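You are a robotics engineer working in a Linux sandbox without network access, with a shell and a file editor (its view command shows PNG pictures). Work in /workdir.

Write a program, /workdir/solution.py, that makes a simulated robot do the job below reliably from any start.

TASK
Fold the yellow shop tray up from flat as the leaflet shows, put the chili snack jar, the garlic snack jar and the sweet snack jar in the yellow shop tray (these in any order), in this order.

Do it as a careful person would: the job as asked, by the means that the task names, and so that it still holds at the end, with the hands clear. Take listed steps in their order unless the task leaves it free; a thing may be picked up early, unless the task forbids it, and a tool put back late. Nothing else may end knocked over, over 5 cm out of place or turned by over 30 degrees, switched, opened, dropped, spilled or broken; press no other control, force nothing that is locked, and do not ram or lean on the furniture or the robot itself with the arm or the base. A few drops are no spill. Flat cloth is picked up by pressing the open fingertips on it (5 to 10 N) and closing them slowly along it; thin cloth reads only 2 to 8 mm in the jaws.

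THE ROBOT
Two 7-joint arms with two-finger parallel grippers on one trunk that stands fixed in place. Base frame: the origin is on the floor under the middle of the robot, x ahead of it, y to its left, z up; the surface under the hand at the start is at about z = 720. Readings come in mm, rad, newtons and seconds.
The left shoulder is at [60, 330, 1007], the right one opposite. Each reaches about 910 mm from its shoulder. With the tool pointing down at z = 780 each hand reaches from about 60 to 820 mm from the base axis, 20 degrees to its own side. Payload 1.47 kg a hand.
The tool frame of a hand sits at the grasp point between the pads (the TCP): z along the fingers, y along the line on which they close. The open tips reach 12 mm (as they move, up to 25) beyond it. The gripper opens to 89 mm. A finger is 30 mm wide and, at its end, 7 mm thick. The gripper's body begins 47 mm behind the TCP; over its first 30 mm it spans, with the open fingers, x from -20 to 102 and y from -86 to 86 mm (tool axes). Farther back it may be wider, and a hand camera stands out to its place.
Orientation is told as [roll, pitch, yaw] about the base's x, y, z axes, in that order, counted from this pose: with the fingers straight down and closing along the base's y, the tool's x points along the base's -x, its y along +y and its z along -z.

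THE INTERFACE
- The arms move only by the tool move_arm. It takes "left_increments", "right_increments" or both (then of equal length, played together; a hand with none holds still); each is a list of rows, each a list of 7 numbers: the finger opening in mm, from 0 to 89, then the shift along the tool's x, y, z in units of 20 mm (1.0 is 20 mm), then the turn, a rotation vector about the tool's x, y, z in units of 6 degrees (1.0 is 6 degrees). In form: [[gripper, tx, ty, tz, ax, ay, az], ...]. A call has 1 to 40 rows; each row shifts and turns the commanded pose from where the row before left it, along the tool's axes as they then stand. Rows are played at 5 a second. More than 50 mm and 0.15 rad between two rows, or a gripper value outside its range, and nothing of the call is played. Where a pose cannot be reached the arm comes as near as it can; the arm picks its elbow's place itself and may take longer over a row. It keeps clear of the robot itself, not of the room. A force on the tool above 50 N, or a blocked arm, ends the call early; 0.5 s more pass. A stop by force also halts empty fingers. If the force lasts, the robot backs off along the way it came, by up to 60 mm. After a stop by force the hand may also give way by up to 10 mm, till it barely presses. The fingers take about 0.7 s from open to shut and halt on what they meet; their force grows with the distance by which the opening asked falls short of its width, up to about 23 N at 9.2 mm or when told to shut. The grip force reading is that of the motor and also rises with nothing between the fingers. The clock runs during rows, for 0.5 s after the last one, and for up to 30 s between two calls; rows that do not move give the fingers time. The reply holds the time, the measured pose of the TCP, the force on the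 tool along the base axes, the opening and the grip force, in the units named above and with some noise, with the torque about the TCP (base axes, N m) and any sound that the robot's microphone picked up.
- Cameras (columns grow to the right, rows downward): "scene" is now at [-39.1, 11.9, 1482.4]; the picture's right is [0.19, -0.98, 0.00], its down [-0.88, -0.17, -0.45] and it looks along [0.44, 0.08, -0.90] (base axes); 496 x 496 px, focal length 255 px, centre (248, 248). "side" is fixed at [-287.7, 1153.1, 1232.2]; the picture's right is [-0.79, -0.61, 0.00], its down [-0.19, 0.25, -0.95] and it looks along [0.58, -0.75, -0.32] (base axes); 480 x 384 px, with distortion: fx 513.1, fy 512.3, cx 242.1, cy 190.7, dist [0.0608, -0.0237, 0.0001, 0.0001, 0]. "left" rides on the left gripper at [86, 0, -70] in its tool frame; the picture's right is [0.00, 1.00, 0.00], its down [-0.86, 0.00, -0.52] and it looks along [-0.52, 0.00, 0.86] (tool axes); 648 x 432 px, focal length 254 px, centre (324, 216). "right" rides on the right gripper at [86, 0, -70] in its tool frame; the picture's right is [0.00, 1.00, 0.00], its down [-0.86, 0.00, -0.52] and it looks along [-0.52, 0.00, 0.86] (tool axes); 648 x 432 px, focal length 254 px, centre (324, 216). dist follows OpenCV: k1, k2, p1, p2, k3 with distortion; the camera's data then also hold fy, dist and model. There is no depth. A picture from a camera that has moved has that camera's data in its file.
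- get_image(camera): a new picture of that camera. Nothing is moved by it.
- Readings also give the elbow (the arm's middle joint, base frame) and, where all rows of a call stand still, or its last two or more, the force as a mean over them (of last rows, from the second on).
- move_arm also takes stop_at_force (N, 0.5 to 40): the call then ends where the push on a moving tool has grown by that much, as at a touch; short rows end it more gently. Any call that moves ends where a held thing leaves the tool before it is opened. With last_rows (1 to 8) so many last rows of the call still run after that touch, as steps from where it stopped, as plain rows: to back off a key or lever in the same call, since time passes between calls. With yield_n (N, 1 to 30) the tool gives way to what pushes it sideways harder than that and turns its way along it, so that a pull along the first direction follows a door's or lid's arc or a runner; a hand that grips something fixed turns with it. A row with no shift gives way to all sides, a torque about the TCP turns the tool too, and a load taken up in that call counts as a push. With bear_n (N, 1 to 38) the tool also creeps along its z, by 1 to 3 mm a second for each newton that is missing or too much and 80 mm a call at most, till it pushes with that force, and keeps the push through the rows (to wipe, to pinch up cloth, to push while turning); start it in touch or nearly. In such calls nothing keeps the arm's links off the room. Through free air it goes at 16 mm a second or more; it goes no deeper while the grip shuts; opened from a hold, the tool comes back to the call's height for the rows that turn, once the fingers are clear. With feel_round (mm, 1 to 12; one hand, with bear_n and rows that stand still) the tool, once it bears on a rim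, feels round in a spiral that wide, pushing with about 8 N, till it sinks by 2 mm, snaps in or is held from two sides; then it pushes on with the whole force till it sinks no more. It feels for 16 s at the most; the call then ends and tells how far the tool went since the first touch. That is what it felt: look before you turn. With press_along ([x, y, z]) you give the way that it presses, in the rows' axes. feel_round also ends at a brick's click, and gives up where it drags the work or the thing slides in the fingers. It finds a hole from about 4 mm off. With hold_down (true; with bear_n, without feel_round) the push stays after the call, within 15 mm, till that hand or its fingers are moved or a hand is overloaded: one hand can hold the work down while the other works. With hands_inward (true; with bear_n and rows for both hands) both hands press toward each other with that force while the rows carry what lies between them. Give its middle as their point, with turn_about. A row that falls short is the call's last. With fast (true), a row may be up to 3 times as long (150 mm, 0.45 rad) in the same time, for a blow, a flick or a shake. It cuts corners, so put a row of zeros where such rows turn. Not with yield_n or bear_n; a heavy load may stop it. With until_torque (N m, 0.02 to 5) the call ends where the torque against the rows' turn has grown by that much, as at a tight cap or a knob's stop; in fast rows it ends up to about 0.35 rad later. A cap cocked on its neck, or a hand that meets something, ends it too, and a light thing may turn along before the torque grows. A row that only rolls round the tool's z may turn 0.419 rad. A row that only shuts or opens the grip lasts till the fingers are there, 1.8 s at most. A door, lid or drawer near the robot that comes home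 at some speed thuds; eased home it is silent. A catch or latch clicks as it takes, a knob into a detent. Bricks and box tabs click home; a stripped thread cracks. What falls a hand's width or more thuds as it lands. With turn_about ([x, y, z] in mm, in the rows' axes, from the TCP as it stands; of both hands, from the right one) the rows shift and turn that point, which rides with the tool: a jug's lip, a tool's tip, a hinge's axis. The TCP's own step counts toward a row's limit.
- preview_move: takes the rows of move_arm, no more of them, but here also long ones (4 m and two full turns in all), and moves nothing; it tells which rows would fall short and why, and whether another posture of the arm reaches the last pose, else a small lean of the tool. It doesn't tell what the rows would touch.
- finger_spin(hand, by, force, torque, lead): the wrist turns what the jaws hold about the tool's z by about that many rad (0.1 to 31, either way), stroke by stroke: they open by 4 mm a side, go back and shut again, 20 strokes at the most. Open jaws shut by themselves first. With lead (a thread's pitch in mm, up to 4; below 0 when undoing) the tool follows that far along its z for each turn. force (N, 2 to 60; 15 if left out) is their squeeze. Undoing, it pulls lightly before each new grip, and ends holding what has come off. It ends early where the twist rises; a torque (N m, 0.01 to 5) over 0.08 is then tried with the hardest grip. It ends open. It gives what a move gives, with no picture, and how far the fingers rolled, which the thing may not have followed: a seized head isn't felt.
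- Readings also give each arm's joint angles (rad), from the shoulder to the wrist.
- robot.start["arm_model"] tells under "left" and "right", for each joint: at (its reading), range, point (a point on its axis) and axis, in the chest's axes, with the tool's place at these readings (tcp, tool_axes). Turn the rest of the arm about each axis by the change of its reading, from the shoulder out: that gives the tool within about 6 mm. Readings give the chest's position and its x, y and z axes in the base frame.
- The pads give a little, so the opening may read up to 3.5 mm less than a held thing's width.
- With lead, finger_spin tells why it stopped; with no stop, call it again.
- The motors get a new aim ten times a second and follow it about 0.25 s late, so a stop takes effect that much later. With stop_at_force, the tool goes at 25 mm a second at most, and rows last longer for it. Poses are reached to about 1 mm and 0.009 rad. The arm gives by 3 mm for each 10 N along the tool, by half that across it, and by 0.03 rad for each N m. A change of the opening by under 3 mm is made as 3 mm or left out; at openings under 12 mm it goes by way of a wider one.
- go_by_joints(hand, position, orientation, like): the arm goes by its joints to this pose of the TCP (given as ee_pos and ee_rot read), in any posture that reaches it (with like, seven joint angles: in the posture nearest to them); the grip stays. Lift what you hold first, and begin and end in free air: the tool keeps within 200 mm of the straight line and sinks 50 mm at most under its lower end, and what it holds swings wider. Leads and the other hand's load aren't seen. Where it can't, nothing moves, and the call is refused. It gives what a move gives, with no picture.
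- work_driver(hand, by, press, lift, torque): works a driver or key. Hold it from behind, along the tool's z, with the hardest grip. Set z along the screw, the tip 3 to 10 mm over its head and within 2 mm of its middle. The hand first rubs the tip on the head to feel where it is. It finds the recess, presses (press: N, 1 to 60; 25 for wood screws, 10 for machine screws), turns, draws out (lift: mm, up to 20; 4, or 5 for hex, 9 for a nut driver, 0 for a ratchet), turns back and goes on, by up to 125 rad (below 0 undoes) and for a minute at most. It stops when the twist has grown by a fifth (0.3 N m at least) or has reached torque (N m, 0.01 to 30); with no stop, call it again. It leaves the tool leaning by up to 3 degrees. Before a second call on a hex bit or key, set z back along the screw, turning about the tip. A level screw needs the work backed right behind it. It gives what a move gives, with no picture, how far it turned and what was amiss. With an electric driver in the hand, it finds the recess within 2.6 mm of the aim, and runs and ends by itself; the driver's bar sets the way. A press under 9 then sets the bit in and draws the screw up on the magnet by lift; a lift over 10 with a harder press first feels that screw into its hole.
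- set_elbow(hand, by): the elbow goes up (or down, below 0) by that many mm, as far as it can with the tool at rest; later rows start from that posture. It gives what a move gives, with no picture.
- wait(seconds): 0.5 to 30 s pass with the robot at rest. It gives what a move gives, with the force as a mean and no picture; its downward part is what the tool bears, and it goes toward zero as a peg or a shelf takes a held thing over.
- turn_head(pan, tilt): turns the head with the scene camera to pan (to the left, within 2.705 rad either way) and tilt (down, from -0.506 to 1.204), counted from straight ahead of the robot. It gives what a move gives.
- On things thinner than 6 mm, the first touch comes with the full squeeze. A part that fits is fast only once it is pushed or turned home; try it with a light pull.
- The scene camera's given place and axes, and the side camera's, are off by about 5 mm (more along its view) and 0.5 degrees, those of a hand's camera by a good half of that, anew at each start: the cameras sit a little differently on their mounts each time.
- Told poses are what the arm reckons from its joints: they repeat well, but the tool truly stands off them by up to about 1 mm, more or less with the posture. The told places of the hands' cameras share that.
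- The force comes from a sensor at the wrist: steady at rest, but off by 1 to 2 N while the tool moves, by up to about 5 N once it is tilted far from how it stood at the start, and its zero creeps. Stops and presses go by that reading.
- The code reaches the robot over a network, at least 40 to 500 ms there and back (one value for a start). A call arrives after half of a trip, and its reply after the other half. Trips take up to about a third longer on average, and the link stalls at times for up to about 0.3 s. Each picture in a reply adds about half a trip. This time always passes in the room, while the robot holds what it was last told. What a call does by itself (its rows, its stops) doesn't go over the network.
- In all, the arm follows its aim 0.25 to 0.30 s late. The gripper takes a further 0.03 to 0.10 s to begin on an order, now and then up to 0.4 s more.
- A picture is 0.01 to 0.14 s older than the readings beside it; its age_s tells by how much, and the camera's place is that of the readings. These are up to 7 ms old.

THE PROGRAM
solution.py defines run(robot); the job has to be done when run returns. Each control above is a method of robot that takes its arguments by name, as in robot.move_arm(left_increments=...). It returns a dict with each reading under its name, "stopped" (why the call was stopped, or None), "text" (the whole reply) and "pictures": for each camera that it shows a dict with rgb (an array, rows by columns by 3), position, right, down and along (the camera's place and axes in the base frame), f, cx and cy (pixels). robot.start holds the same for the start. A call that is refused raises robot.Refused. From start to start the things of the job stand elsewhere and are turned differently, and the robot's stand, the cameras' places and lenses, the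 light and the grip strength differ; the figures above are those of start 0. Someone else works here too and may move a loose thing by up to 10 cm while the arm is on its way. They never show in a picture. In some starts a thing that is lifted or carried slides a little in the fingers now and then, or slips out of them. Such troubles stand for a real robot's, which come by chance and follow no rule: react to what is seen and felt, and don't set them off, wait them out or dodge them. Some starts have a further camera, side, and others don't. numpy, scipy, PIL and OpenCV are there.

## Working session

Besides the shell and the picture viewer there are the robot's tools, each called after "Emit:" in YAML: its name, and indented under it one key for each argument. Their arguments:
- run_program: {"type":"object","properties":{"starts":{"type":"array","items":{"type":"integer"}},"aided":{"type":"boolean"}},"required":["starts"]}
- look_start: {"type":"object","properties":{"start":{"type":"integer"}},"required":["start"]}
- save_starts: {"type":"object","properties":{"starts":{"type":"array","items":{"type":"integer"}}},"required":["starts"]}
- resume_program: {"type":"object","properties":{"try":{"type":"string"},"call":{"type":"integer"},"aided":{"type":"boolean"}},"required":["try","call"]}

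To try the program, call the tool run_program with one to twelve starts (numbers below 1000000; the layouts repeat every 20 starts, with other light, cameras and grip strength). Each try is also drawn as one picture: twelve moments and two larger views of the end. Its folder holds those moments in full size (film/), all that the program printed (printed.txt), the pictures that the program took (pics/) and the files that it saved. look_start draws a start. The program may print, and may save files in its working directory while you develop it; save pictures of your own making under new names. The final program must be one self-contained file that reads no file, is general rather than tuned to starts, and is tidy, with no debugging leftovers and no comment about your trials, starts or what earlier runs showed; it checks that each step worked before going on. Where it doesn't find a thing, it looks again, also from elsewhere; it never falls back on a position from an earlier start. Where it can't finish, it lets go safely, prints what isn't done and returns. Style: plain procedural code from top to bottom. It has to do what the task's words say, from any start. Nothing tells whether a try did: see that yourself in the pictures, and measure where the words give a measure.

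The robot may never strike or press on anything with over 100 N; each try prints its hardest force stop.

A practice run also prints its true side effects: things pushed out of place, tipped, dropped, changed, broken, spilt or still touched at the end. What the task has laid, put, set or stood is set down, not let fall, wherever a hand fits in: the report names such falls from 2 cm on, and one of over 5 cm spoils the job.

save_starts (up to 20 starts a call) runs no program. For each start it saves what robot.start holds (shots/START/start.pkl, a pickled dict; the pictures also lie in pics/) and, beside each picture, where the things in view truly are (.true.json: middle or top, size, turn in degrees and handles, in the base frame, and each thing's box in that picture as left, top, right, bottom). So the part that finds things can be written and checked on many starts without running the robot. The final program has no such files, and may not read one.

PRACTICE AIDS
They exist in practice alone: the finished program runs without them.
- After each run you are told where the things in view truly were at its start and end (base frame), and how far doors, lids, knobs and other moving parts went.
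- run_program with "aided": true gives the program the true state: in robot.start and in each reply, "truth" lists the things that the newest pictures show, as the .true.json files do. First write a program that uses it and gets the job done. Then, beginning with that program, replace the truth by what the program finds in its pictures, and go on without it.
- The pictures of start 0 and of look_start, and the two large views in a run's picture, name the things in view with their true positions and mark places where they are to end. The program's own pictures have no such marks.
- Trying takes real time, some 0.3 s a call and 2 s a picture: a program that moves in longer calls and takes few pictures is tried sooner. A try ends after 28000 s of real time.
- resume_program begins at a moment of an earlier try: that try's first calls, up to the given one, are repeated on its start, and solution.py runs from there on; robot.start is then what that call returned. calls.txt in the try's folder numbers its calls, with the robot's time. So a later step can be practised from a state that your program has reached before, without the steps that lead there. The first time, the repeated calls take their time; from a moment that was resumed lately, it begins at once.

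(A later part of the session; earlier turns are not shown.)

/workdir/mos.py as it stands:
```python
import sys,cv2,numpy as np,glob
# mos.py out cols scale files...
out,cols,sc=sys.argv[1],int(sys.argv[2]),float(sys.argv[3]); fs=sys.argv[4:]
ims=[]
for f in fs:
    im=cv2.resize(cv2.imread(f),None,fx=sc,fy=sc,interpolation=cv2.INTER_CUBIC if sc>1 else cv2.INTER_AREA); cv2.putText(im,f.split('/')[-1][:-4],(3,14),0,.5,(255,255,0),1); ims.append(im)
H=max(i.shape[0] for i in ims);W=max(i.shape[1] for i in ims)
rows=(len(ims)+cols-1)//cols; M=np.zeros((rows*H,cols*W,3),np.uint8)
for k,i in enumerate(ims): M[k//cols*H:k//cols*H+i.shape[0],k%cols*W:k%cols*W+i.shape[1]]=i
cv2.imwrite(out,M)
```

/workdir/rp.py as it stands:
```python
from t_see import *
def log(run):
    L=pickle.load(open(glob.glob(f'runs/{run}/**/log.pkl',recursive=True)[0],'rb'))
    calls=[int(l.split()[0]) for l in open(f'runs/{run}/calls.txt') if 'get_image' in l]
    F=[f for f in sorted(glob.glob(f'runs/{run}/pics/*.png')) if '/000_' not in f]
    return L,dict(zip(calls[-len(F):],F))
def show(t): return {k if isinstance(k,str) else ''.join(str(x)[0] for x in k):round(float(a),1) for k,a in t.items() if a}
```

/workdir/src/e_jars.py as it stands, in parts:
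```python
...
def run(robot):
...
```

```bash
cd /workdir && sed -n '/STEP.*place_jar/,$p' runs/040_start2/trace.txt | cut -c1-220
```

```text
STEP 224 446.4 place_jar ('sweet', -59)
   m 225 451.2 fill_tray>place_jar>park r [ 633.2 -188.4  245.4] F[0.  0.2 0. ] g30 s20 
   m 226 456.2 fill_tray>place_jar>take_jar l [-342.3   60.3  115.5] F[0.2 0.4 0.9] g80 s43 
LID 227 left sweet 3.5 [483.8 -55.8 791. ] [485.0, -56.0, 758.0]
   m 228 457.8 fill_tray>place_jar>park r [ 633.1 -188.3  245.6] F[0.5 0.1 0. ] g30 s19 
   m 229 459.2 fill_tray>place_jar>take_jar l [-335.7   50.5  116.6] F[0.2 0.3 0.7] g80 s44 
LID 230 left sweet 3.7 [484. -56. 791.] [485.0, -56.0, 758.0]
   m 231 460.7 fill_tray>place_jar>take_jar l [-336.2   50.8   85.6] F[-0.  -0.1  0.8] g80 s44 
   m 232 463.3 fill_tray>place_jar>take_jar l [-335.5   50.6   41.5] F[ 0.2 -0.   1. ] g80 s48 
   m 233 465.6 fill_tray>place_jar>take_jar l [-335.8   51.2   32.9] F[0.3 0.3 1.1] g0 s48 
   m 234 467.2 fill_tray>place_jar>take_jar>release l [-335.9   50.4   37.5] F[0.3 0.1 0.8] g66 s48 
   m 235 469.0 fill_tray>place_jar>take_jar>release>rise l [-335.3   50.6  120.6] F[0.  0.  0.8] g66 s47 
   m 236 470.2 fill_tray>place_jar>park r [ 633.  -188.3  245.6] F[0.4 0.2 0.4] g30 s19 
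   m 237 471.7 fill_tray>place_jar>take_jar l [-335.9   50.5  115.5] F[ 0.1 -0.   1. ] g80 s47 
LID 238 left sweet 2.4 [524.2 -59.  791. ] [524.0, -60.0, 758.0]
   m 239 473.2 fill_tray>place_jar>park r [ 633.  -188.3  245.6] F[ 0.2 -0.   0.3] g30 s19 
   m 240 474.6 fill_tray>place_jar>take_jar l [-342.7   10.1  115.7] F[ 0.2 -0.   0.9] g80 s49 
LID 241 left sweet 2.3 [522.2 -61.  791. ] [524.0, -60.0, 758.0]
   m 242 476.1 fill_tray>place_jar>take_jar l [-344.7   12.6   85.1] F[ 0.7 -0.3  0.8] g80 s51 
   m 243 478.7 fill_tray>place_jar>take_jar l [-344.7   12.3   41. ] F[ 0.1 -0.2  0.8] g80 s54 
   m 244 480.2 fill_tray>place_jar>take_jar l [-344.5   12.    34. ] F[1.  0.1 3.1] g49 s55 
   m 245 482.6 fill_tray>place_jar>stand_jar l [-343.8   12.3  121.7] F[ 0.3 -0.1  0.4] g49 s54 
   m 246 488.2 fill_tray>place_jar>stand_jar>hover l [ 58.9  -0.9 121.6] F[ 0.2 -0.1  0.5] g49 s66 
FIT 247 fill_tray>place_jar>stand_jar>hover>look>after_fit l 0.22 [509.3 274.7 -85.2] err [ 2.7 -8.1  0.3] wL 92/89 wR 87/89 eL-1 88/90 eL1 88/90 eR-1 88 eR1 88/90 fL0 90/90 fL1 88/81 fL2 87/98 fR0 91/90 fR1 86/81 fR2 88
FIT 250 fill_tray>place_jar>stand_jar>hover>look>search_tray>after_fit ls 0.84 [505.  274.8 -85.2] err [-1.6 -8.   0.2] wL 86/89 wR 89/89 eL-1 88/90 eL1 86/90 eR-1 86 eR1 86/90 fL0 88/90 fL1 88/81 fL2 88/98 fR0 84/90 fR1
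   m 251 495.0 fill_tray>place_jar>stand_jar>hover l [ 58.9  -1.6 121.9] F[0.2 0.1 0.3] g49 s67 
FIT 252 fill_tray>place_jar>stand_jar>hover>look>after_fit l 0.21 [505.5 265.7 -85.2] err [ -1.1 -17.1   0.3] wL 88/89 wR 91/89 eL-1 88/90 eL1 86/90 eR-1 86/90 eR1 86 fL0 88/90 fL1 88/81 fL2 88/98 fR0 84/90 fR1 85/81 fR2
FIT 255 fill_tray>place_jar>stand_jar>hover>look>search_tray>after_fit ls 0.85 [504.6 271.1 -85.2] err [ -2.  -11.7   0.3] wL 86/89 wR 90/89 eL-1 88/90 eL1 87/90 eR-1 86/90 eR1 85 fL0 88/90 fL1 86/81 fL2 88/98 fR0 84/90 
   m 256 501.8 fill_tray>place_jar>stand_jar l [ 59.2  -1.5 121.4] F[ 0.2 -0.1  0.5] g49 s67 
   m 257 505.4 fill_tray>place_jar>stand_jar>touch_down l [59.1 -1.8 48.2] F[ 0.2 -0.2  0.3] g49 s67 
   m 258 508.6 fill_tray>place_jar>stand_jar>touch_down l [59.2 -2.2 32.8] F[ 0.1 -0.1  1. ] g49 s67 
   m 259 510.0 fill_tray>place_jar>stand_jar>release l [59.3 -1.7 36. ] F[ 0.1 -0.1  1. ] g66 s67 
   m 260 511.8 fill_tray>place_jar>stand_jar>release>rise l [ 59.3  -0.8 120.1] F[ 0.3 -0.2  0.9] g66 s66 
LID 261 left sweet 3.0 [497.6 327.8 791. ] [500.0, 329.0, 757.0]
STEP 261 511.8 place_jar ('garlic', 0)
   m 262 513.5 fill_tray>place_jar>park r [ 621.  -186.   245.6] F[0.5 0.1 0.3] g30 s19 
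   m 263 517.9 fill_tray>place_jar>take_jar l [-334.4  -31.2  116.5] F[ 0.1 -0.3  1. ] g80 s66 
LID 264 left garlic 2.9 [571.5 -48.5 791. ] [573.0, -50.0, 758.0]
   m 265 519.4 fill_tray>place_jar>park r [ 621.  -186.   245.5] F[0.3 0.2 0.7] g30 s19 
   m 266 520.8 fill_tray>place_jar>take_jar l [-324.2  -39.7  116.5] F[0.1 0.1 0.8] g80 s66 
LID 267 left garlic 3.0 [571.  -48.8 791. ] [573.0, -50.0, 758.0]
   m 268 522.4 fill_tray>place_jar>take_jar l [-324.7  -40.2   84.6] F[ 0.3 -0.1  1. ] g80 s66 
   m 269 525.0 fill_tray>place_jar>take_jar l [-325.   -39.5   41.1] F[ 0.1 -0.2  0.8] g80 s67 
   m 270 526.9 fill_tray>place_jar>take_jar l [-325.   -39.6   34.3] F[ 0.1 -0.2  0.9] g49 s66 
   m 271 529.4 fill_tray>place_jar>stand_jar l [-324.6  -39.8  122.5] F[-0.  -0.2  0.4] g49 s66 
   m 272 534.4 fill_tray>place_jar>stand_jar>hover l [ -0.7  -2.9 122. ] F[ 0.1 -0.3  0.5] g49 s74 
FIT 273 fill_tray>place_jar>stand_jar>hover>look>after_fit l 0.27 [503.8 277.9 -85.2] err [-2.8 -4.9  0.3] wL 88/89 wR 91/89 eL-1 88 eL1 87/90 eR-1 86/90 eR1 85/90 fL0 88/90 fL1 86/81 fL2 88/98 fR0 85/90 fR1 83/81 fR2 88
FIT 276 fill_tray>place_jar>stand_jar>hover>look>search_tray>after_fit ls 0.90 [503.8 285.5 -85. ] err [-2.8  2.7  0.4] wL 87/89 wR 89/89 eL-1 88 eL1 87/90 eR-1 85/90 eR1 84/90 fL0 87/90 fL1 82/81 fL2 88/98 fR0 83/90 fR1
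   m 277 541.3 fill_tray>place_jar>stand_jar>hover l [ -0.8  -2.6 122.2] F[ 0.1 -0.4  0.3] g49 s74 
FIT 278 fill_tray>place_jar>stand_jar>hover>look>after_fit l 0.77 [504.6 285.1 -85.1] err [-2.   2.3  0.4] wL 89/89 wR 90/89 eL-1 88/90 eL1 87/90 eR-1 85 eR1 84/90 fL0 87/90 fL1 82/81 fL2 88/98 fR0 87/90 fR1 84/81 fR2 88
   m 279 543.1 fill_tray>place_jar>stand_jar l [ -0.3  -2.  122.3] F[ 0.1 -0.4  0.5] g49 s74 
   m 280 545.0 fill_tray>place_jar>stand_jar>touch_down l [ -0.8  -2.6 100.5] F[ 0.3 -0.2  0.5] g49 s75 
   m 281 546.3 fill_tray>place_jar>stand_jar>release l [ -0.9  -2.7 103.8] F[ 0.4 -0.4  1. ] g66 s75 
   m 282 547.3 fill_tray>place_jar>stand_jar>release>rise l [ -1.1  -2.4 120.5] F[ 0.3 -0.3  0.7] g66 s74 
LID 283 left garlic 0.0 None [513.0, 237.0, 748.0]
   m 284 548.8 fill_tray>place_jar>park r [ 634.8 -187.8  245.6] F[ 0.2 -0.1  0.6] g30 s19 
   m 285 550.2 fill_tray>place_jar>take_jar l [  0.7  -2.3 115.5] F[ 0.3 -0.3  1. ] g80 s74 
LID 286 left garlic 0.1 None [513.0, 237.0, 748.0]
   m 287 553.1 fill_tray>place_jar>take_jar>search_jar>park l [ 89.9 127.5 254.7] F[ 0.3 -0.6  0.7] g80 s77 r [ 634.6 -187.6  245.6] F[ 0.7 -0.2  0.5] g30 s19 
LID 290 scene garlic 1.1 None [513.0, 237.0, 748.0]
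LID 293 scene garlic 1.1 None [513.0, 237.0, 748.0]
LID 296 scene garlic 1.2 None [513.0, 237.0, 748.0]
TROUBLE the garlic jar is not to be seen standing
END 296 562.4 4
```

View /workdir/runs/040_start2/film.png

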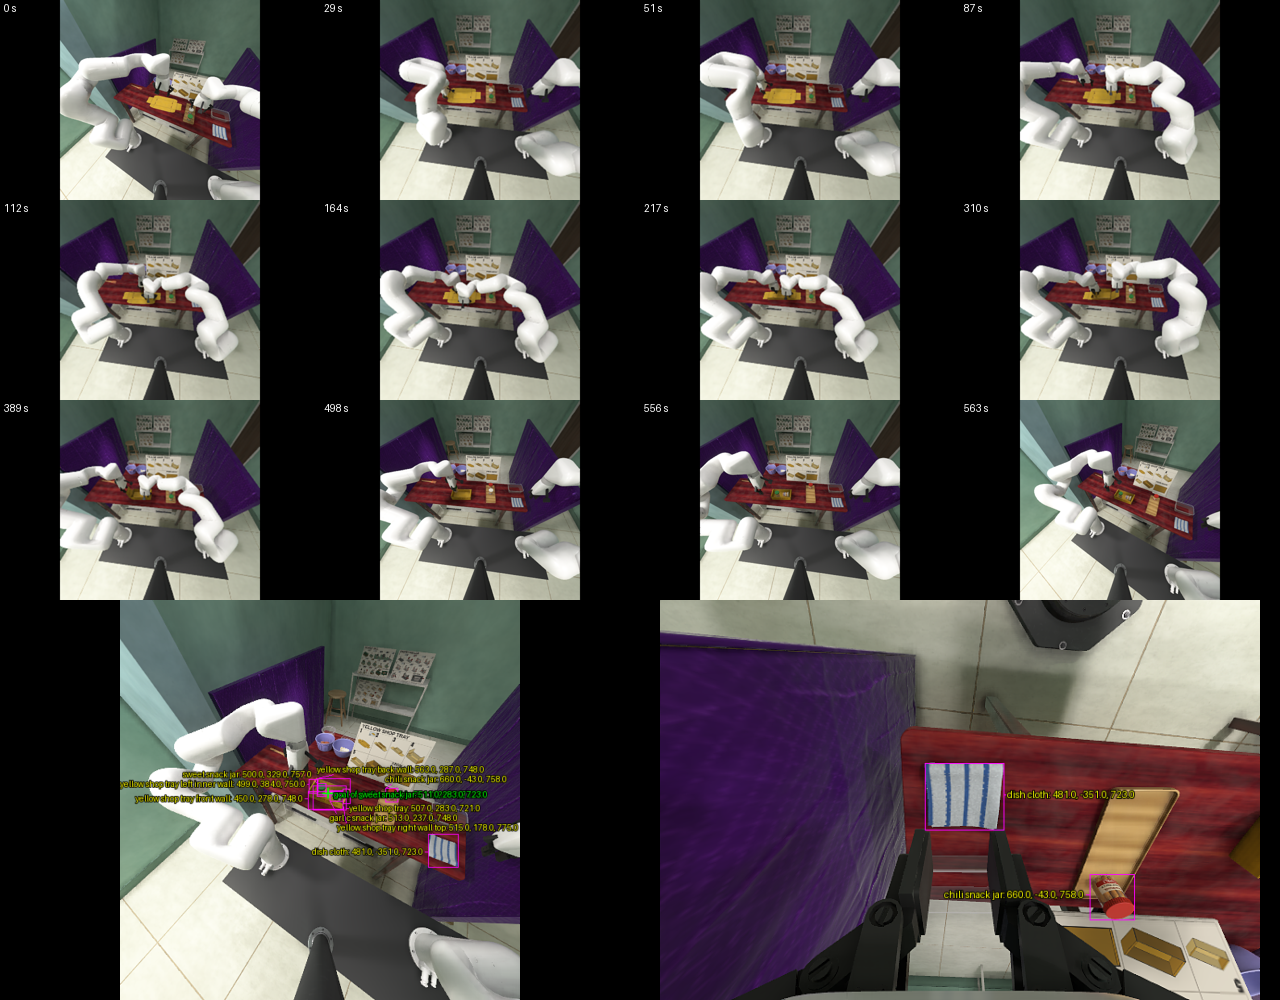

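```bash
cd /workdir && ls runs/040_start11/film; for s in 2 15; do echo == $s; sed -n '/STEP.*raise_flap/,/STEP.*place_jar/p' runs/040_start$s/trace.txt | cut -c1-215 | sed 's/>look>after_fit//; s/close_end>//'; done
```

```text
00_0s.png
01_20s.png
02_37s.png
03_62s.png
04_77s.png
05_102s.png
06_128s.png
07_172s.png
08_207s.png
09_257s.png
10_306s.png
11_366s.png
== 2
STEP 146 282.8 raise_flap ('right',)
   m 147 285.6 raise_flap r [199.3   0.6 109.8] F[ 0.3 -0.2 -0.1] g54 s16 
   m 148 288.6 raise_flap r [242.4   0.9 100.3] F[ 0.2 -0.   0.3] g54 s5 
   m 149 290.4 raise_flap>get_under r [243.2  -0.5   4.9] F[ 0.2 -0.3  0.1] g54 s5 
   m 150 292.1 raise_flap>get_under>touch_down r [243.4  -0.5   1.4] F[ 0.4 -0.4  1.5] g54 s5 
   m 151 294.2 raise_flap>get_under r [239.9   0.3   2.9] F[ 4.6 -0.5  0.1] g54 s4 
   m 152 297.0 raise_flap>get_under r [237.5   1.6   3.9] F[4.9 0.4 0.1] g54 s5 
   m 153 302.4 raise_flap r [160.5  -1.  100.8] F[ 1.4 -0.6  0.1] g54 s7 
   m 154 307.1 raise_flap r [247.8  -0.8 130.9] F[ 0.2 -0.1  0.5] g54 s6 
   m 155 310.3 raise_flap r [190.4 -30.2 129.4] F[ 0.4 -0.1 -0.2] g0 s16 
FIT 156 raise_flap r 0.73 [504.9 281.7 -84.7] err [-2.5 -0.3  0.7] wL 75/77 wR 74/78 eL-1 91/84 eL1 93/93 eR-1 93/92 eR1 91 fR0 32/31
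   m 157 312.2 let_up l [ 69.9 -21.1   3.1] F[0.1 0.4 2. ] g30 s37 
NOTE 157 let_up ['stopped in row 3 (left hand): the held thing left the tool; the commanded pose is now the measured one']
   m 158 313.1 let_up l [ 69.9 -24.3  12.4] F[0.1 0.2 0.9] g30 s37 
   m 159 314.5 let_up l [ 70.8 -24.3  21. ] F[0.  0.1 0.8] g30 s37 
   m 160 316.3 let_up>rise l [ 70.3 -24.4 100.2] F[ 0.2 -0.   0.8] g30 s35 
STEP 160 316.3 brace ('left',)
   m 161 317.5 brace>stand_by l [140.  -40.2 120.7] F[0.  0.2 0.7] g30 s36 
   m 162 318.8 brace l [140.  -40.2 120.5] F[0.  0.2 0.8] g30 s36 
   m 163 322.0 brace>hover l [104.7  -0.5 100. ] F[0.2 0.1 0.9] g89 s16 
FIT 165 brace>hover lr 0.77 [506.6 283.1 -85.2] err [-0.8  1.1  0.2] wL 76/77 wR 79/78 eL-1 90/84 eL1 93/93 eR-1 93/92 eR1 92 fR0 31/31
   m 166 327.1 brace l [104.8  -1.6  52.6] F[ 0.3 -0.   3.8] g72 s20 
STEP 166 327.1 close_end ('right',)
   m 167 335.7 roll_flap r [100.3   0.1  65.2] F[1.2 0.1 2.6] g54 s22 
   m 168 339.3 roll_flap r [90.5 -0.3 15.3] F[-0.5 -0.2  2.7] g40 s22 
   m 169 342.2 roll_flap r [97.5 -1.4  7.7] F[-1.3  0.1  0.4] g25 s22 
   m 170 344.0 roll_flap r [101.7  -0.8   8.2] F[-1.5 -0.1  0.2] g17 s22 
   m 171 346.6 lock_flap r [104.5  -0.7   9. ] F[ 0.2 -0.2  0.4] g30 s22 
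   m 172 348.2 lock_flap>rise r [104.1  -1.4  74.6] F[ 0.1 -0.2  0. ] g30 s21 
   m 173 349.9 lock_flap r [101.3   0.3  61.5] F[-0.  -0.2  0.1] g0 s22 
   m 174 352.3 lock_flap>touch_down r [100.3   0.   58. ] F[ 0.3 -0.2  2.3] g0 s22 
NOTE 174 lock_flap>touch_down ['heard: click, click']
   m 175 353.3 lock_flap>rise r [101.4   0.5  74.4] F[-0.1 -0.2  0.7] g0 s22 
   m 176 354.7 let_up l [105.2  -0.8  60.7] F[0.2 0.2 0.7] g72 s20 
   m 177 356.1 let_up>rise l [104.5  -1.2 100. ] F[ 0.1 -0.1  0.7] g72 s15 
   m 178 357.5 hold>take_stations>hover>stand_by l [139.7 -39.6 119.6] F[-0.1  0.1  0.9] g72 s21 r [139.9 -39.9 119.1] F[0.4 0.2 0.2] g0 s19 
   m 179 360.7 hold>take_stations>hover l [140.  -39.7 120.4] F[ 0.4 -0.1  0.9] g71 s37 r [140.  -40.2 119.9] F[-0.1 -0.2  0. ] g0 s19 
FIT 181 hold>take_stations>hover lr 0.92 [506.5 284.  -85.1] err [-0.4  1.   0.1] wL 88/88 wR 88 eL-1 86/84 eL1 97/92 eR-1 88/90 eR1 88/90 fR0 91/90 fR1 86/81 fR2 88/98
   j 182 362.5 left [1.74, -0.64, -1.8, 2.09, -0.75, 1.02, 0.42] sw 38 None
   j 183 363.3 right [0.53, 0.68, 0.43, 1.44, -0.3, 1.09, -2.22] sw 17 None
   m 184 365.4 hold>hover r [ 55.  -19.8  70.1] F[-0.2 -0.4 -0.2] g30 s22 
FIT 185 hold>hover l 0.81 [506.5 284.3 -85.1] err [-0.5  1.1  0.2] wL 88/88 wR 89/88 eL-1 86/84 eL1 98/92 eR-1 88/90 eR1 88/90 fR0 90/90 fR1 86/81 fR2 88/98
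   m 186 367.7 hold r [ 55.1 -20.1   4.6] F[0.1 0.3 0.1] g30 s22 
   m 187 370.1 hold r [ 55.8 -20.1   3.9] F[-2.1  2.4 24.8] g31 s22 
FIT 188 hold l 0.71 [506.5 284.2 -85.1] err [-0.5  1.   0.1] wL 87/88 wR 89/88 eL-1 86/84 eL1 99/92 eR-1 88/90 eR1 88/90 fR0 90/90 fR1 86/81 fR2 88/98
STEP 188 370.1 raise_flap ('left',)
   m 189 372.1 raise_flap l [199.9   0.5 110.6] F[-0.2  0.1  1.1] g54 s37 
   m 190 375.1 raise_flap l [243.3   0.1 101.3] F[ 0.1 -0.   1. ] g54 s57 
   m 191 376.9 raise_flap>get_under l [244.5  -0.9   5.9] F[0.2 0.1 1.1] g54 s58 
   m 192 378.9 raise_flap>get_under>touch_down l [244.   -0.8   0.4] F[ 0.1 -0.   1.9] g54 s58 
   m 193 381.0 raise_flap>get_under l [238.5  -0.7   2. ] F[ 4.7 -0.6  0.9] g54 s58 
   m 194 383.8 raise_flap>get_under l [235.7   0.1   3.5] F[4.5 0.1 1.1] g54 s58 
   m 195 389.2 raise_flap l [159.6  -0.   99.4] F[ 1.1 -0.2  1. ] g54 s55 
   m 196 394.0 raise_flap l [247.2  -0.4 131.2] F[0.  0.3 1.1] g54 s56 
   m 197 397.8 raise_flap l [189.9 -29.6 130.4] F[0.3 0.1 1.1] g0 s37 
FIT 198 raise_flap l 0.64 [506.9 283.3 -85.4] err [-0.5  0.3  0.2] wL 90/88 wR 87/88 eL-1 86/86 eL1 100 eR-1 88/90 eR1 88/90 fL0 31/30 fR0 90/90 fR1 86/81 fR2 88/98
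STEP 198 397.8 close_end ('left',)
   m 199 407.1 roll_flap l [100.9   0.   66.5] F[ 1.1 -1.   3.1] g55 s36 
   m 200 410.7 roll_flap l [90.6  0.7 15.4] F[-0.7  0.7  2.8] g41 s38 CLOSE 7
   m 201 412.8 roll_flap l [97.3 -0.5  9.4] F[-2.4 -0.7  3.1] g26 s38 
   m 202 414.7 roll_flap l [99.8 -0.5  9.7] F[-3.5 -1.3  3.3] g21 s38 
   m 203 416.8 lock_flap l [103.5   0.1   9.7] F[0.1 0.1 1. ] g30 s38 
   m 204 418.4 lock_flap>rise l [104.2   0.2  75.9] F[0.2 0.1 0.8] g30 s36 
   m 205 420.0 lock_flap l [100.5  -0.2  60.7] F[0.4 0.2 1. ] g0 s36 
   m 206 422.0 lock_flap>touch_down l [102.1  -0.1  57.9] F[1.2 0.8 2.2] g0 s36 
   m 207 423.1 lock_flap>rise l [101.5  -0.2  74.3] F[ 0.3 -0.   0.7] g0 s35 
   m 208 424.1 lock_flap l [101.3   0.1  74.5] F[0.5 0.2 0.8] g36 s35 
   m 209 427.9 lock_flap l [104.6   0.7   8.3] F[0.4 0.2 0.9] g30 s38 
   m 210 429.5 lock_flap>rise l [104.4  -0.3  75. ] F[0.4 0.2 0.9] g30 s35 
   m 211 431.2 lock_flap l [101.8   0.7  60.6] F[ 0.2 -0.   1.1] g0 s36 
   m 212 433.2 lock_flap>touch_down l [102.6   0.7  56.9] F[1.4 1.7 3.9] g0 s36 
NOTE 212 lock_flap>touch_down ['heard: click, click']
   m 213 434.4 lock_flap>rise l [103.   0.  74.] F[0.3 0.3 0.9] g0 s36 
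   m 214 435.7 let_up r [ 55.2 -20.5   3.9] F[ 2.6 -0.5 14.6] g31 s22 
   m 215 436.7 let_up r [ 55.1 -20.4   4.2] F[ 0.9 -0.3  6.9] g30 s22 
   m 216 437.5 let_up r [ 55.2 -20.5   4.3] F[-0.1  0.1  3.2] g30 s23 
   m 217 438.9 let_up r [ 55.8 -20.5  11. ] F[ 0.1 -0.1  0.3] g30 s22 
   m 218 440.8 let_up>rise r [ 55.1 -21.2 100.6] F[0.5 0.1 0.4] g30 s22 
   m 219 442.4 take_stations>hover>stand_by l [139.2 -40.4 119.7] F[0.2 0.3 0.9] g0 s38 r [140.9 -39.  119.4] F[ 0.4 -0.2  0.6] g30 s18 
   m 220 443.8 take_stations>hover l [139.4 -40.1 119.7] F[0.4 0.2 0.8] g0 s37 r [140.7 -39.1 119.6] F[ 0.3 -0.1  0.5] g30 s18 
FIT 222 take_stations>hover lr 0.89 [506.2 283.2 -85.2] err [-0.4  0.4  0.3] wL 89/89 wR 89/89 eL-1 88/90 eL1 88/90 eR-1 88/90 eR1 88/90 fL0 90/90 fL1 89/81 fL2 88/98 fR0 91/90 fR1 86/81 fR2 88/98
   j 223 445.6 left [1.75, -0.62, -1.81, 2.08, -0.72, 1.04, 0.39] sw 37 None
   j 224 446.4 right [0.52, 0.68, 0.44, 1.44, -0.31, 1.09, -2.2] sw 18 None
STEP 224 446.4 place_jar ('sweet', -59)
== 15
STEP 150 288.0 raise_flap ('right',)
   m 151 290.0 raise_flap r [199.6  -1.2 109.2] F[-0.6 -0.6  0. ] g54 s7 
   m 152 293.0 raise_flap r [243.   -0.5 100.1] F[-0.5 -0.4  0. ] g54 s2 
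   m 153 294.8 raise_flap>get_under r [243.4  -2.    3.7] F[-0.6 -0.2  0. ] g54 s14 
   m 154 296.7 raise_flap>get_under>touch_down r [244.   -2.2   0.4] F[-0.6 -0.3  0.3] g54 s14 
   m 155 298.7 raise_flap>get_under r [239.   -1.6   2.1] F[ 5.2  0.1 -0.1] g54 s14 
   m 156 301.5 raise_flap>get_under r [236.6  -0.3   2.9] F[4.2 0.7 0. ] g54 s14 
   m 157 306.9 raise_flap r [161.   -0.9  99.5] F[ 0.3 -0.6  0. ] g54 s10 
   m 158 311.5 raise_flap r [247.7  -0.9 131. ] F[-0.6 -0.2 -0.2] g54 s-2 
   m 159 315.3 raise_flap r [190.3 -29.3 130. ] F[-0.6 -0.   0. ] g0 s-3 
FIT 160 raise_flap r 0.88 [415.8 101.  -85.4] err [ 2.  -0.  -0.5] wL 78/78 wR 75/76 eL-1 91/83 eL1 91/91 eR-1 86/90 eR1 95 fR0 31/30
   m 161 317.1 let_up l [ 70.2 -17.1   3.2] F[0.5 0.6 2.5] g30 s24 
NOTE 161 let_up ['stopped in row 3 (left hand): the held thing left the tool; the commanded pose is now the measured one']
   m 162 318.0 let_up l [ 70.  -20.3  12.3] F[-0.2  0.   0.2] g30 s24 
   m 163 319.4 let_up l [ 69.7 -20.6  20.6] F[ 0.   0.2 -0.1] g30 s23 
   m 164 321.2 let_up>rise l [ 70.1 -20.1 101.4] F[0.  0.1 0.1] g30 s18 
STEP 164 321.2 brace ('left',)
   m 165 322.6 brace>stand_by l [139.3 -40.3 119.1] F[-0.2  0.3  0.1] g30 s24 
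   m 166 323.8 brace l [139.6 -40.5 119.1] F[-0.3  0.2  0.3] g30 s24 
   m 167 327.0 brace>hover l [105.2  -0.2  99.1] F[-0.1  0.2  0.1] g88 s10 
FIT 169 brace>hover lr 0.89 [415.  100.7 -85. ] err [ 1.4 -0.3 -0. ] wL 78/78 wR 75/76 eL-1 91/83 eL1 91/91 eR-1 86/90 eR1 95 fR0 31/30
   m 170 332.1 brace l [103.9  -2.5  51.8] F[-0.3 -0.1  5.4] g70 s-3 
STEP 170 332.1 close_end ('right',)
   m 171 340.8 roll_flap r [100.8   0.5  66.5] F[ 0.3 -0.6  2.1] g54 s15 
   m 172 344.3 roll_flap r [91.5  0.4 15.1] F[-1.5 -0.2  2. ] g40 s18 
   m 173 345.9 roll_flap r [96.6  0.3  8.4] F[-3.5  0.1  0.6] g26 s18 
   m 174 348.4 roll_flap r [101.9   0.9   8.5] F[-0.8 -0.3  0. ] g15 s18 
NOTE 174 roll_flap ['stopped in row 6 (right hand): the held thing left the tool; the commanded pose is now the measured one']
   m 175 349.3 roll_flap r [102.2   0.4   8.5] F[-0.6 -0.1  0. ] g15 s18 
   m 176 351.6 lock_flap r [104.6  -0.1   8.8] F[-0.7 -0.4  0. ] g30 s18 
   m 177 353.2 lock_flap>rise r [104.4  -0.2  75.1] F[-0.9 -0.4  0.1] g30 s14 
   m 178 354.8 lock_flap r [101.5   0.3  60.6] F[-0.6 -0.2  0.1] g0 s15 
   m 179 357.0 lock_flap>touch_down r [100.4   0.1  56.5] F[-1.3 -0.6  1.7] g0 s16 
NOTE 179 lock_flap>touch_down ['heard: click, click']
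   m 180 358.2 lock_flap>rise r [101.   -0.   74.4] F[-0.7 -0.4 -0.1] g0 s14 
   m 181 359.6 let_up l [104.1  -2.5  61.7] F[-0.4  0.1 -0.3] g73 s1 
   m 182 361.0 let_up>rise l [104.7  -2.5 101.1] F[-0.2  0.2  0.1] g73 s11 
   m 183 362.2 hold>take_stations>hover>stand_by l [139.1 -39.8 119.6] F[-0.3  0.5  0.2] g73 s11 r [140.8 -40.  119.9] F[-0.5 -0.4  0. ] g0 s2 
   m 184 365.4 hold>take_stations>hover l [139.4 -40.  119.7] F[-0.3  0.4  0.1] g73 s25 r [140.4 -39.7 120.2] F[-0.7 -0.3  0.1] g0 s2 
FIT 186 hold>take_stations>hover lr 0.88 [415.3 101.2 -85. ] err [ 0.8  0.2 -0. ] wL 87/88 wR 88 eL-1 86/85 eL1 91/91 eR-1 88/90 eR1 88/90 fR0 90/90 fR1 87/83 fR2 88/96
   j 187 367.0 left [1.63, -0.45, -1.39, 2.45, -0.59, 0.87, 0.76] sw 27 None
   j 188 368.0 right [-0.23, 0.06, 0.95, 2.32, -0.07, 0.79, -2.46] sw 3 None
   m 189 370.0 hold>hover r [ 55.3 -19.8  69.6] F[-0.8 -0.2  0.2] g30 s21 
FIT 190 hold>hover l 0.75 [415.  100.6 -85.1] err [ 0.6 -0.4 -0.2] wL 86/88 wR 88/88 eL-1 85/85 eL1 90/91 eR-1 88/90 eR1 88/90 fR0 91/90 fR1 87/83 fR2 88/96
   m 191 372.2 hold r [ 55.  -20.1   4.9] F[-1.  -0.3  0.2] g30 s24 
   m 192 374.6 hold r [ 54.9 -20.2   2.4] F[ 2.2 -1.5 27.6] g32 s24 
FIT 193 hold l 0.77 [415.  100.6 -85.1] err [ 0.6 -0.4 -0.2] wL 86/88 wR 88/88 eL-1 85/85 eL1 90/91 eR-1 88/90 eR1 88/90 fR0 90/90 fR1 87/83 fR2 88/96
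STEP 193 374.6 raise_flap ('left',)
   m 194 376.4 raise_flap l [200.1   0.5 110. ] F[-0.2  0.2  0. ] g54 s34 
   m 195 379.4 raise_flap l [243.3  -0.4 100.9] F[-0.4  0.1  0.4] g54 s55 
   m 196 381.2 raise_flap>get_under l [244.1  -0.5   4.9] F[-0.2  0.5  0.2] g54 s54 
   m 197 383.2 raise_flap>get_under>touch_down l [243.9  -0.8   0.6] F[0.1 0.6 0.1] g54 s54 
   m 198 385.3 raise_flap>get_under l [239.   -1.4   2.5] F[ 5.2  0.9 -0.3] g54 s54 
   m 199 388.1 raise_flap>get_under l [236.8  -0.3   3.2] F[5.3 1.2 0.5] g54 s53 
   m 200 393.6 raise_flap l [161.   -0.   99.5] F[0.7 0.1 0.5] g54 s52 
   m 201 398.3 raise_flap l [248.1   0.7 130.6] F[-0.3  0.4  0. ] g54 s54 
   m 202 402.1 raise_flap l [190.6 -30.9 130.1] F[ 0.2 -0.   0.6] g0 s29 
FIT 203 raise_flap l 0.82 [414.8 100.4 -85.3] err [ 0.4 -0.6 -0.3] wL 88/88 wR 88/88 eL-1 85/86 eL1 91 eR-1 88/90 eR1 88/90 fL0 31/30 fR0 90/90 fR1 87/83 fR2 88/96
STEP 203 402.1 close_end ('left',)
   m 204 411.2 roll_flap l [101.6  -0.3  65. ] F[ 0.8 -0.1  2.6] g54 s17 
   m 205 414.8 roll_flap l [91.6 -0.4 14.2] F[-1.3 -0.2  1.7] g40 s20 CLOSE 6
   m 206 416.9 roll_flap l [98.2 -0.1  8. ] F[0.9 0.3 3.3] g25 s21 
   m 207 419.1 roll_flap l [102.2  -0.2   8.7] F[-0.8  0.2  3.5] g17 s21 
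   m 208 421.4 lock_flap l [104.8  -0.3   9.2] F[-0.5  0.4  0. ] g30 s20 
   m 209 423.0 lock_flap>rise l [105.1  -0.2  75.3] F[-0.2  0.1  0.3] g30 s18 
   m 210 424.6 lock_flap l [101.2   0.1  60. ] F[-0.2  0.4 -0.2] g0 s15 
   m 211 426.4 lock_flap>touch_down l [100.   -0.1  56.7] F[-1.   0.9  2. ] g0 s14 
NOTE 211 lock_flap>touch_down ['heard: click, click']
   m 212 427.6 lock_flap>rise l [100.8  -0.1  74.3] F[0.  0.4 0.2] g0 s16 
   m 213 428.9 let_up r [ 54.6 -19.6   2.9] F[-0.4 -0.6  1.8] g30 s24 
NOTE 213 let_up ['stopped in row 3 (right hand): the held thing left the tool; the commanded pose is now the measured one']
   m 214 429.9 let_up r [ 52.9 -17.9  13.6] F[-0.9 -0.2  0.1] g30 s24 
   m 215 431.3 let_up r [ 53.1 -17.7  22.6] F[-0.8 -0.  -0.1] g30 s23 
   m 216 433.1 let_up>rise r [ 53.  -17.7 101. ] F[-0.9 -0.3  0.2] g30 s19 
   m 217 434.5 take_stations>hover>stand_by l [140.  -40.5 119.9] F[-0.2  0.4  0.3] g0 s22 r [140.1 -40.1 118.2] F[-1.  -0.   0.2] g30 s3 
   m 218 435.9 take_stations>hover l [139.7 -40.3 119.7] F[-0.3  0.2  0.1] g0 s22 r [140.1 -40.2 118.9] F[-0.8 -0.1  0.1] g30 s3 
FIT 220 take_stations>hover lr 0.89 [415.3 101.4 -84.9] err [0.8 0.4 0. ] wL 88/89 wR 89 eL-1 88/90 eL1 86/90 eR-1 88/90 eR1 88/90 fL0 89/90 fL1 88/83 fL2 88/96 fR0 90/90 fR1 86/83 fR2 88/96
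   j 221 437.6 left [1.6, -0.44, -1.35, 2.44, -0.57, 0.88, 0.74] sw 27 None
   j 222 438.4 right [-0.26, 0.06, 0.98, 2.32, -0.07, 0.79, -2.44] sw 3 None
STEP 222 438.4 place_jar ('sweet', -59)
```

```bash
cd /workdir && sed -n '/STEP.*place_jar/,$p' runs/040_start15/trace.txt | sed 's/fill_tray>place_jar>//; s/>look>after_fit//; s/ wL.*//' | grep -v ">park\| park" | cut -c1-150 | head -90
```

```text
STEP 222 438.4 place_jar ('sweet', -59)
   m 224 443.4 take_jar r [349.4 -65.3 115.5] F[-0.9 -0.1  0. ] g80 s-11 
LID 225 right sweet 2.8 [ 383.  -263.5  791. ] [384.0, -265.0, 758.0]
   m 227 449.7 take_jar r [361.1 -63.9 116. ] F[-0.9 -0.1  0. ] g80 s-27 
LID 228 right sweet 3.2 [ 384.2 -266.2  791. ] [384.0, -265.0, 758.0]
   m 229 451.1 take_jar r [362.7 -63.7  84.3] F[-1.  -0.   0.3] g80 s-24 
   m 230 453.8 take_jar r [363.7 -63.4  40.8] F[-0.8 -0.3  0.2] g80 s-14 
   m 231 455.6 take_jar r [363.8 -63.3  33.9] F[-0.7 -0.1  0.2] g49 s-14 
   m 232 458.0 stand_jar r [363.4 -63.5 122. ] F[-0.9 -0.2 -0.4] g49 s-28 
   m 233 463.7 stand_jar>hover r [-58.6   2.  120.6] F[-0.8 -0.5 -0.2] g49 s-35 
FIT 234 stand_jar>hover r 0.67 [415.5 100.8 -85. ] err [ 1.1 -0.2 -0. ]
   m 235 465.4 stand_jar r [-59.2   1.5 121.5] F[-0.7 -0.5  0. ] g49 s-35 
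   m 236 469.0 stand_jar>touch_down r [-59.    1.4  47.6] F[-0.7 -0.4 -0.2] g49 s-35 
   m 237 472.2 stand_jar>touch_down r [-59.3   2.1  32.9] F[-0.9 -0.5  0.7] g49 s-36 
   m 238 473.4 stand_jar>release r [-59.2   2.2  36. ] F[-0.7 -0.4  0.3] g66 s-36 
   m 239 475.1 stand_jar>release>rise r [-58.4   2.1 120.6] F[-0.7 -0.6  0.2] g66 s-35 
LID 240 right sweet 4.2 [413.8 160.5 791. ] [412.0, 160.0, 757.0]
STEP 240 475.1 place_jar ('garlic', 0)
   m 242 480.9 take_jar r [347.3  21.  115.2] F[-0.8 -0.4  0.1] g80 s-0 
LID 243 right garlic 2.3 [ 470.8 -256.2  791. ] [472.0, -257.0, 758.0]
   m 245 487.4 take_jar r [360.4  21.4 115.1] F[-0.9 -0.6  0.1] g80 s0 
LID 246 right garlic 1.9 [ 472.8 -256.   791. ] [472.0, -257.0, 758.0]
   m 247 488.8 take_jar r [360.2  23.9  84.2] F[-0.7 -0.4  0.2] g80 s11 
   m 248 491.4 take_jar r [360.2  23.9  39.8] F[-0.9 -0.6  0.1] g80 s18 
   m 249 492.8 take_jar r [360.1  23.9  32.9] F[-0.9 -0.6  0.3] g49 s18 
   m 250 495.1 stand_jar r [360.4  23.4 121.5] F[-1.  -0.6 -0.7] g49 s-5 
   m 251 500.1 stand_jar>hover r [ -0.9   1.6 120.8] F[-0.7 -0.8 -0.5] g49 s38 
FIT 252 stand_jar>hover r 0.40 [414.8 100.7 -84.9] err [ 0.4 -0.3  0.1]
FIT 255 stand_jar>hover>look>search_tray>after_fit rs 0.97 [411.6 108.6 -85.5] err [-2.8  7.6 -0.5]
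   m 256 506.9 stand_jar>hover r [ -0.8   1.4 121.1] F[-0.6 -0.6 -0.3] g49 s38 
FIT 257 stand_jar>hover r 0.39 [415.6 106.7 -84.9] err [1.2 5.7 0.1]
FIT 260 stand_jar>hover>look>search_tray>after_fit rs 0.89 [412.   98.9 -85.5] err [-2.4 -2.1 -0.5]
   m 261 513.7 stand_jar>hover r [ -0.6   1.2 121.5] F[-0.6 -1.  -0.6] g49 s37 
FIT 262 stand_jar>hover r 0.07 [415.   86.9 -84.9] err [  0.6 -14.1   0.1]
FIT 265 stand_jar>hover>look>search_tray>after_fit rs 0.89 [412.8  95.4 -85.5] err [-1.6 -5.6 -0.6]
   m 266 520.1 stand_jar r [ -0.8   1.2 121.5] F[-0.6 -1.  -0.2] g49 s37 
   m 267 523.7 stand_jar>touch_down r [-0.2  1.7 47.1] F[-0.7 -0.8 -0.3] g49 s39 
   m 268 527.0 stand_jar>touch_down r [-0.9  1.9 31.9] F[-0.5 -0.8  0.6] g49 s39 
   m 269 528.1 stand_jar>release r [-0.9  1.9 35. ] F[-0.6 -1.   0.3] g66 s39 
   m 270 530.0 stand_jar>release>rise r [ -0.4   1.  120.1] F[-0.8 -0.7 -0.1] g66 s36 
LID 271 right garlic 4.8 [415.5  97.1 791. ] [415.0, 97.0, 757.0]
STEP 271 530.0 place_jar ('chili', 59)
   m 273 535.2 take_jar r [337.9 118.3 115.1] F[-0.9 -0.7  0.1] g80 s33 
LID 274 right chili 1.8 [ 560.5 -248.2  791. ] [559.0, -248.0, 758.0]
   m 276 538.0 take_jar r [353.6 120.7 115.2] F[-0.9 -0.7  0.2] g80 s33 
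LID 277 right chili 2.7 [ 560.2 -248.5  791. ] [559.0, -248.0, 758.0]
   m 278 539.4 take_jar r [353.5 120.   83.7] F[-0.9 -0.7  0.2] g80 s34 
   m 279 542.0 take_jar r [353.6 120.4  40.3] F[-0.7 -0.8  0.1] g80 s36 
   m 280 543.9 take_jar r [353.6 120.4  33.4] F[-0.8 -0.8  0.2] g49 s36 
   m 281 546.3 stand_jar r [353.8 120.5 121.3] F[-0.7 -0.5 -0.5] g49 s32 
   m 282 550.7 stand_jar>hover r [ 58.7   1.6 121.2] F[-0.7 -0.9 -0.4] g49 s32 
FIT 283 stand_jar>hover r 0.31 [414.2 104.5 -84.8] err [-0.2  3.5  0.2]
FIT 286 stand_jar>hover>look>search_tray>after_fit rs 0.88 [411.9 104.2 -85.4] err [-2.5  3.2 -0.5]
   m 287 557.2 stand_jar>hover r [ 58.4   2.  121.1] F[-0.7 -0.8 -0.4] g49 s32 
FIT 288 stand_jar>hover r 0.28 [413.1 115.3 -84.8] err [-1.3 14.3  0.2]
FIT 291 stand_jar>hover>look>search_tray>after_fit rs 0.87 [411.4 112.1 -85.3] err [-3.  11.1 -0.3]
   m 292 563.6 stand_jar>hover r [ 58.8   1.7 121.5] F[-0.8 -0.7 -0.4] g49 s33 
FIT 293 stand_jar>hover r 0.23 [412.7 121.9 -84.8] err [-1.7 20.9  0.2]
FIT 296 stand_jar>hover>look>search_tray>after_fit rs 0.86 [411.6 104.2 -85.5] err [-2.8  3.2 -0.5]
   m 297 570.0 stand_jar>hover r [ 58.3   1.8 121.6] F[-0.6 -0.7 -0.3] g49 s32 
FIT 298 stand_jar>hover r 0.11 [412.5 114.4 -84.7] err [-1.9 13.4  0.2]
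FIT 301 stand_jar>hover>look>search_tray>after_fit rs 0.73 [412.  105.9 -85.3] err [-2.4  4.9 -0.3]
   m 302 576.3 stand_jar r [ 58.3   2.2 121. ] F[-0.5 -0.8 -0.4] g49 s32 
   m 303 579.9 stand_jar>touch_down r [58.7  2.2 47.1] F[-0.8 -0.8 -0.3] g49 s36 
   m 304 581.6 stand_jar>touch_down r [58.2  2.6 44.3] F[-0.4 -1.   0.2] g49 s36 
   m 305 582.8 stand_jar>release r [58.1  2.6 47.5] F[-0.7 -0.9  0.1] g66 s36 
   m 306 584.6 stand_jar>release>rise r [ 58.3   2.2 120.2] F[-0.7 -0.7 -0.2] g66 s32 
LID 307 right chili 0.0 None [420.0, 49.0, 757.0]
   m 309 587.3 take_jar r [ 59.1   1.4 115.4] F[-1.  -0.8 -0.1] g80 s33 
LID 310 right chili 1.1 None [420.0, 49.0, 757.0]
LID 314 scene chili 3.6 [419.2  48.  791. ] [420.0, 49.0, 757.0]
   m 316 600.1 take_jar r [ 58.7   1.7 116.3] F[-0.8 -0.7 -0.1] g80 s32 
LID 317 right chili 1.1 None [420.0, 49.0, 757.0]
LID 321 scene chili 3.6 [419.2  48.  791. ] [420.0, 49.0, 757.0]
   m 323 613.0 take_jar r [ 58.8   2.8 117. ] F[-0.9 -1.  -0.1] g80 s31 
LID 324 right chili 1.0 None [420.0, 49.0, 757.0]
LID 328 scene chili 3.6 [419.2  48.  791. ] [420.0, 49.0, 757.0]
   m 330 626.0 take_jar r [ 59.    2.7 117.4] F[-0.9 -0.9 -0.2] g80 s30 
LID 331 right chili 1.0 None [420.0, 49.0, 757.0]
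LID 335 scene chili 3.6 [419.2  48.  791. ] [420.0, 49.0, 757.0]
   m 337 639.0 take_jar r [ 58.4   2.8 117.8] F[-0.6 -0.7 -0.2] g80 s30 
LID 338 right chili 1.1 None [420.0, 49.0, 757.0]
LID 342 scene chili 3.6 [419.2  48.  791. ] [420.0, 49.0, 757.0]
   m 344 651.8 take_jar r [ 58.3   3.5 118.3] F[-0.6 -1.1  0. ] g80 s29 
LID 345 right chili 1.0 None [420.0, 49.0, 757.0]
LID 349 scene chili 3.6 [419.2  48.  791. ] [420.0, 49.0, 757.0]
   m 351 664.6 take_jar r [ 58.9   3.4 119.1] F[-0.7 -0.9 -0.2] g80 s29 
LID 352 right chili 1.1 None [420.0, 49.0, 757.0]
LID 356 scene chili 3.6 [419.2  48.  791. ] [420.0, 49.0, 757.0]
   m 358 677.5 take_jar r [ 59.3   3.7 119. ] F[-0.4 -1.  -0.3] g80 s29 
```

```bash
cd /workdir && cat > pv.py <<'E'
import sys,subprocess
from rp import log
# pv.py out cols scale run:call,call ...
F=[]
for a in sys.argv[4:]:
    r,c=a.split(':'); m=log(r)[1]; F+=[m[int(x)] for x in c.split(',')]
subprocess.run(['python3','mos.py',*sys.argv[1:4],*F])
E
python3 pv.py v/a.png 3 0.75 040_start15:225,234,252,283,307,310,314 040_start2:247,273 040_start2:238,241,261; python3 pv.py v/b.png 2 1 040_start11:146,154,155 040_start15:160
```

```text
(no output)
```

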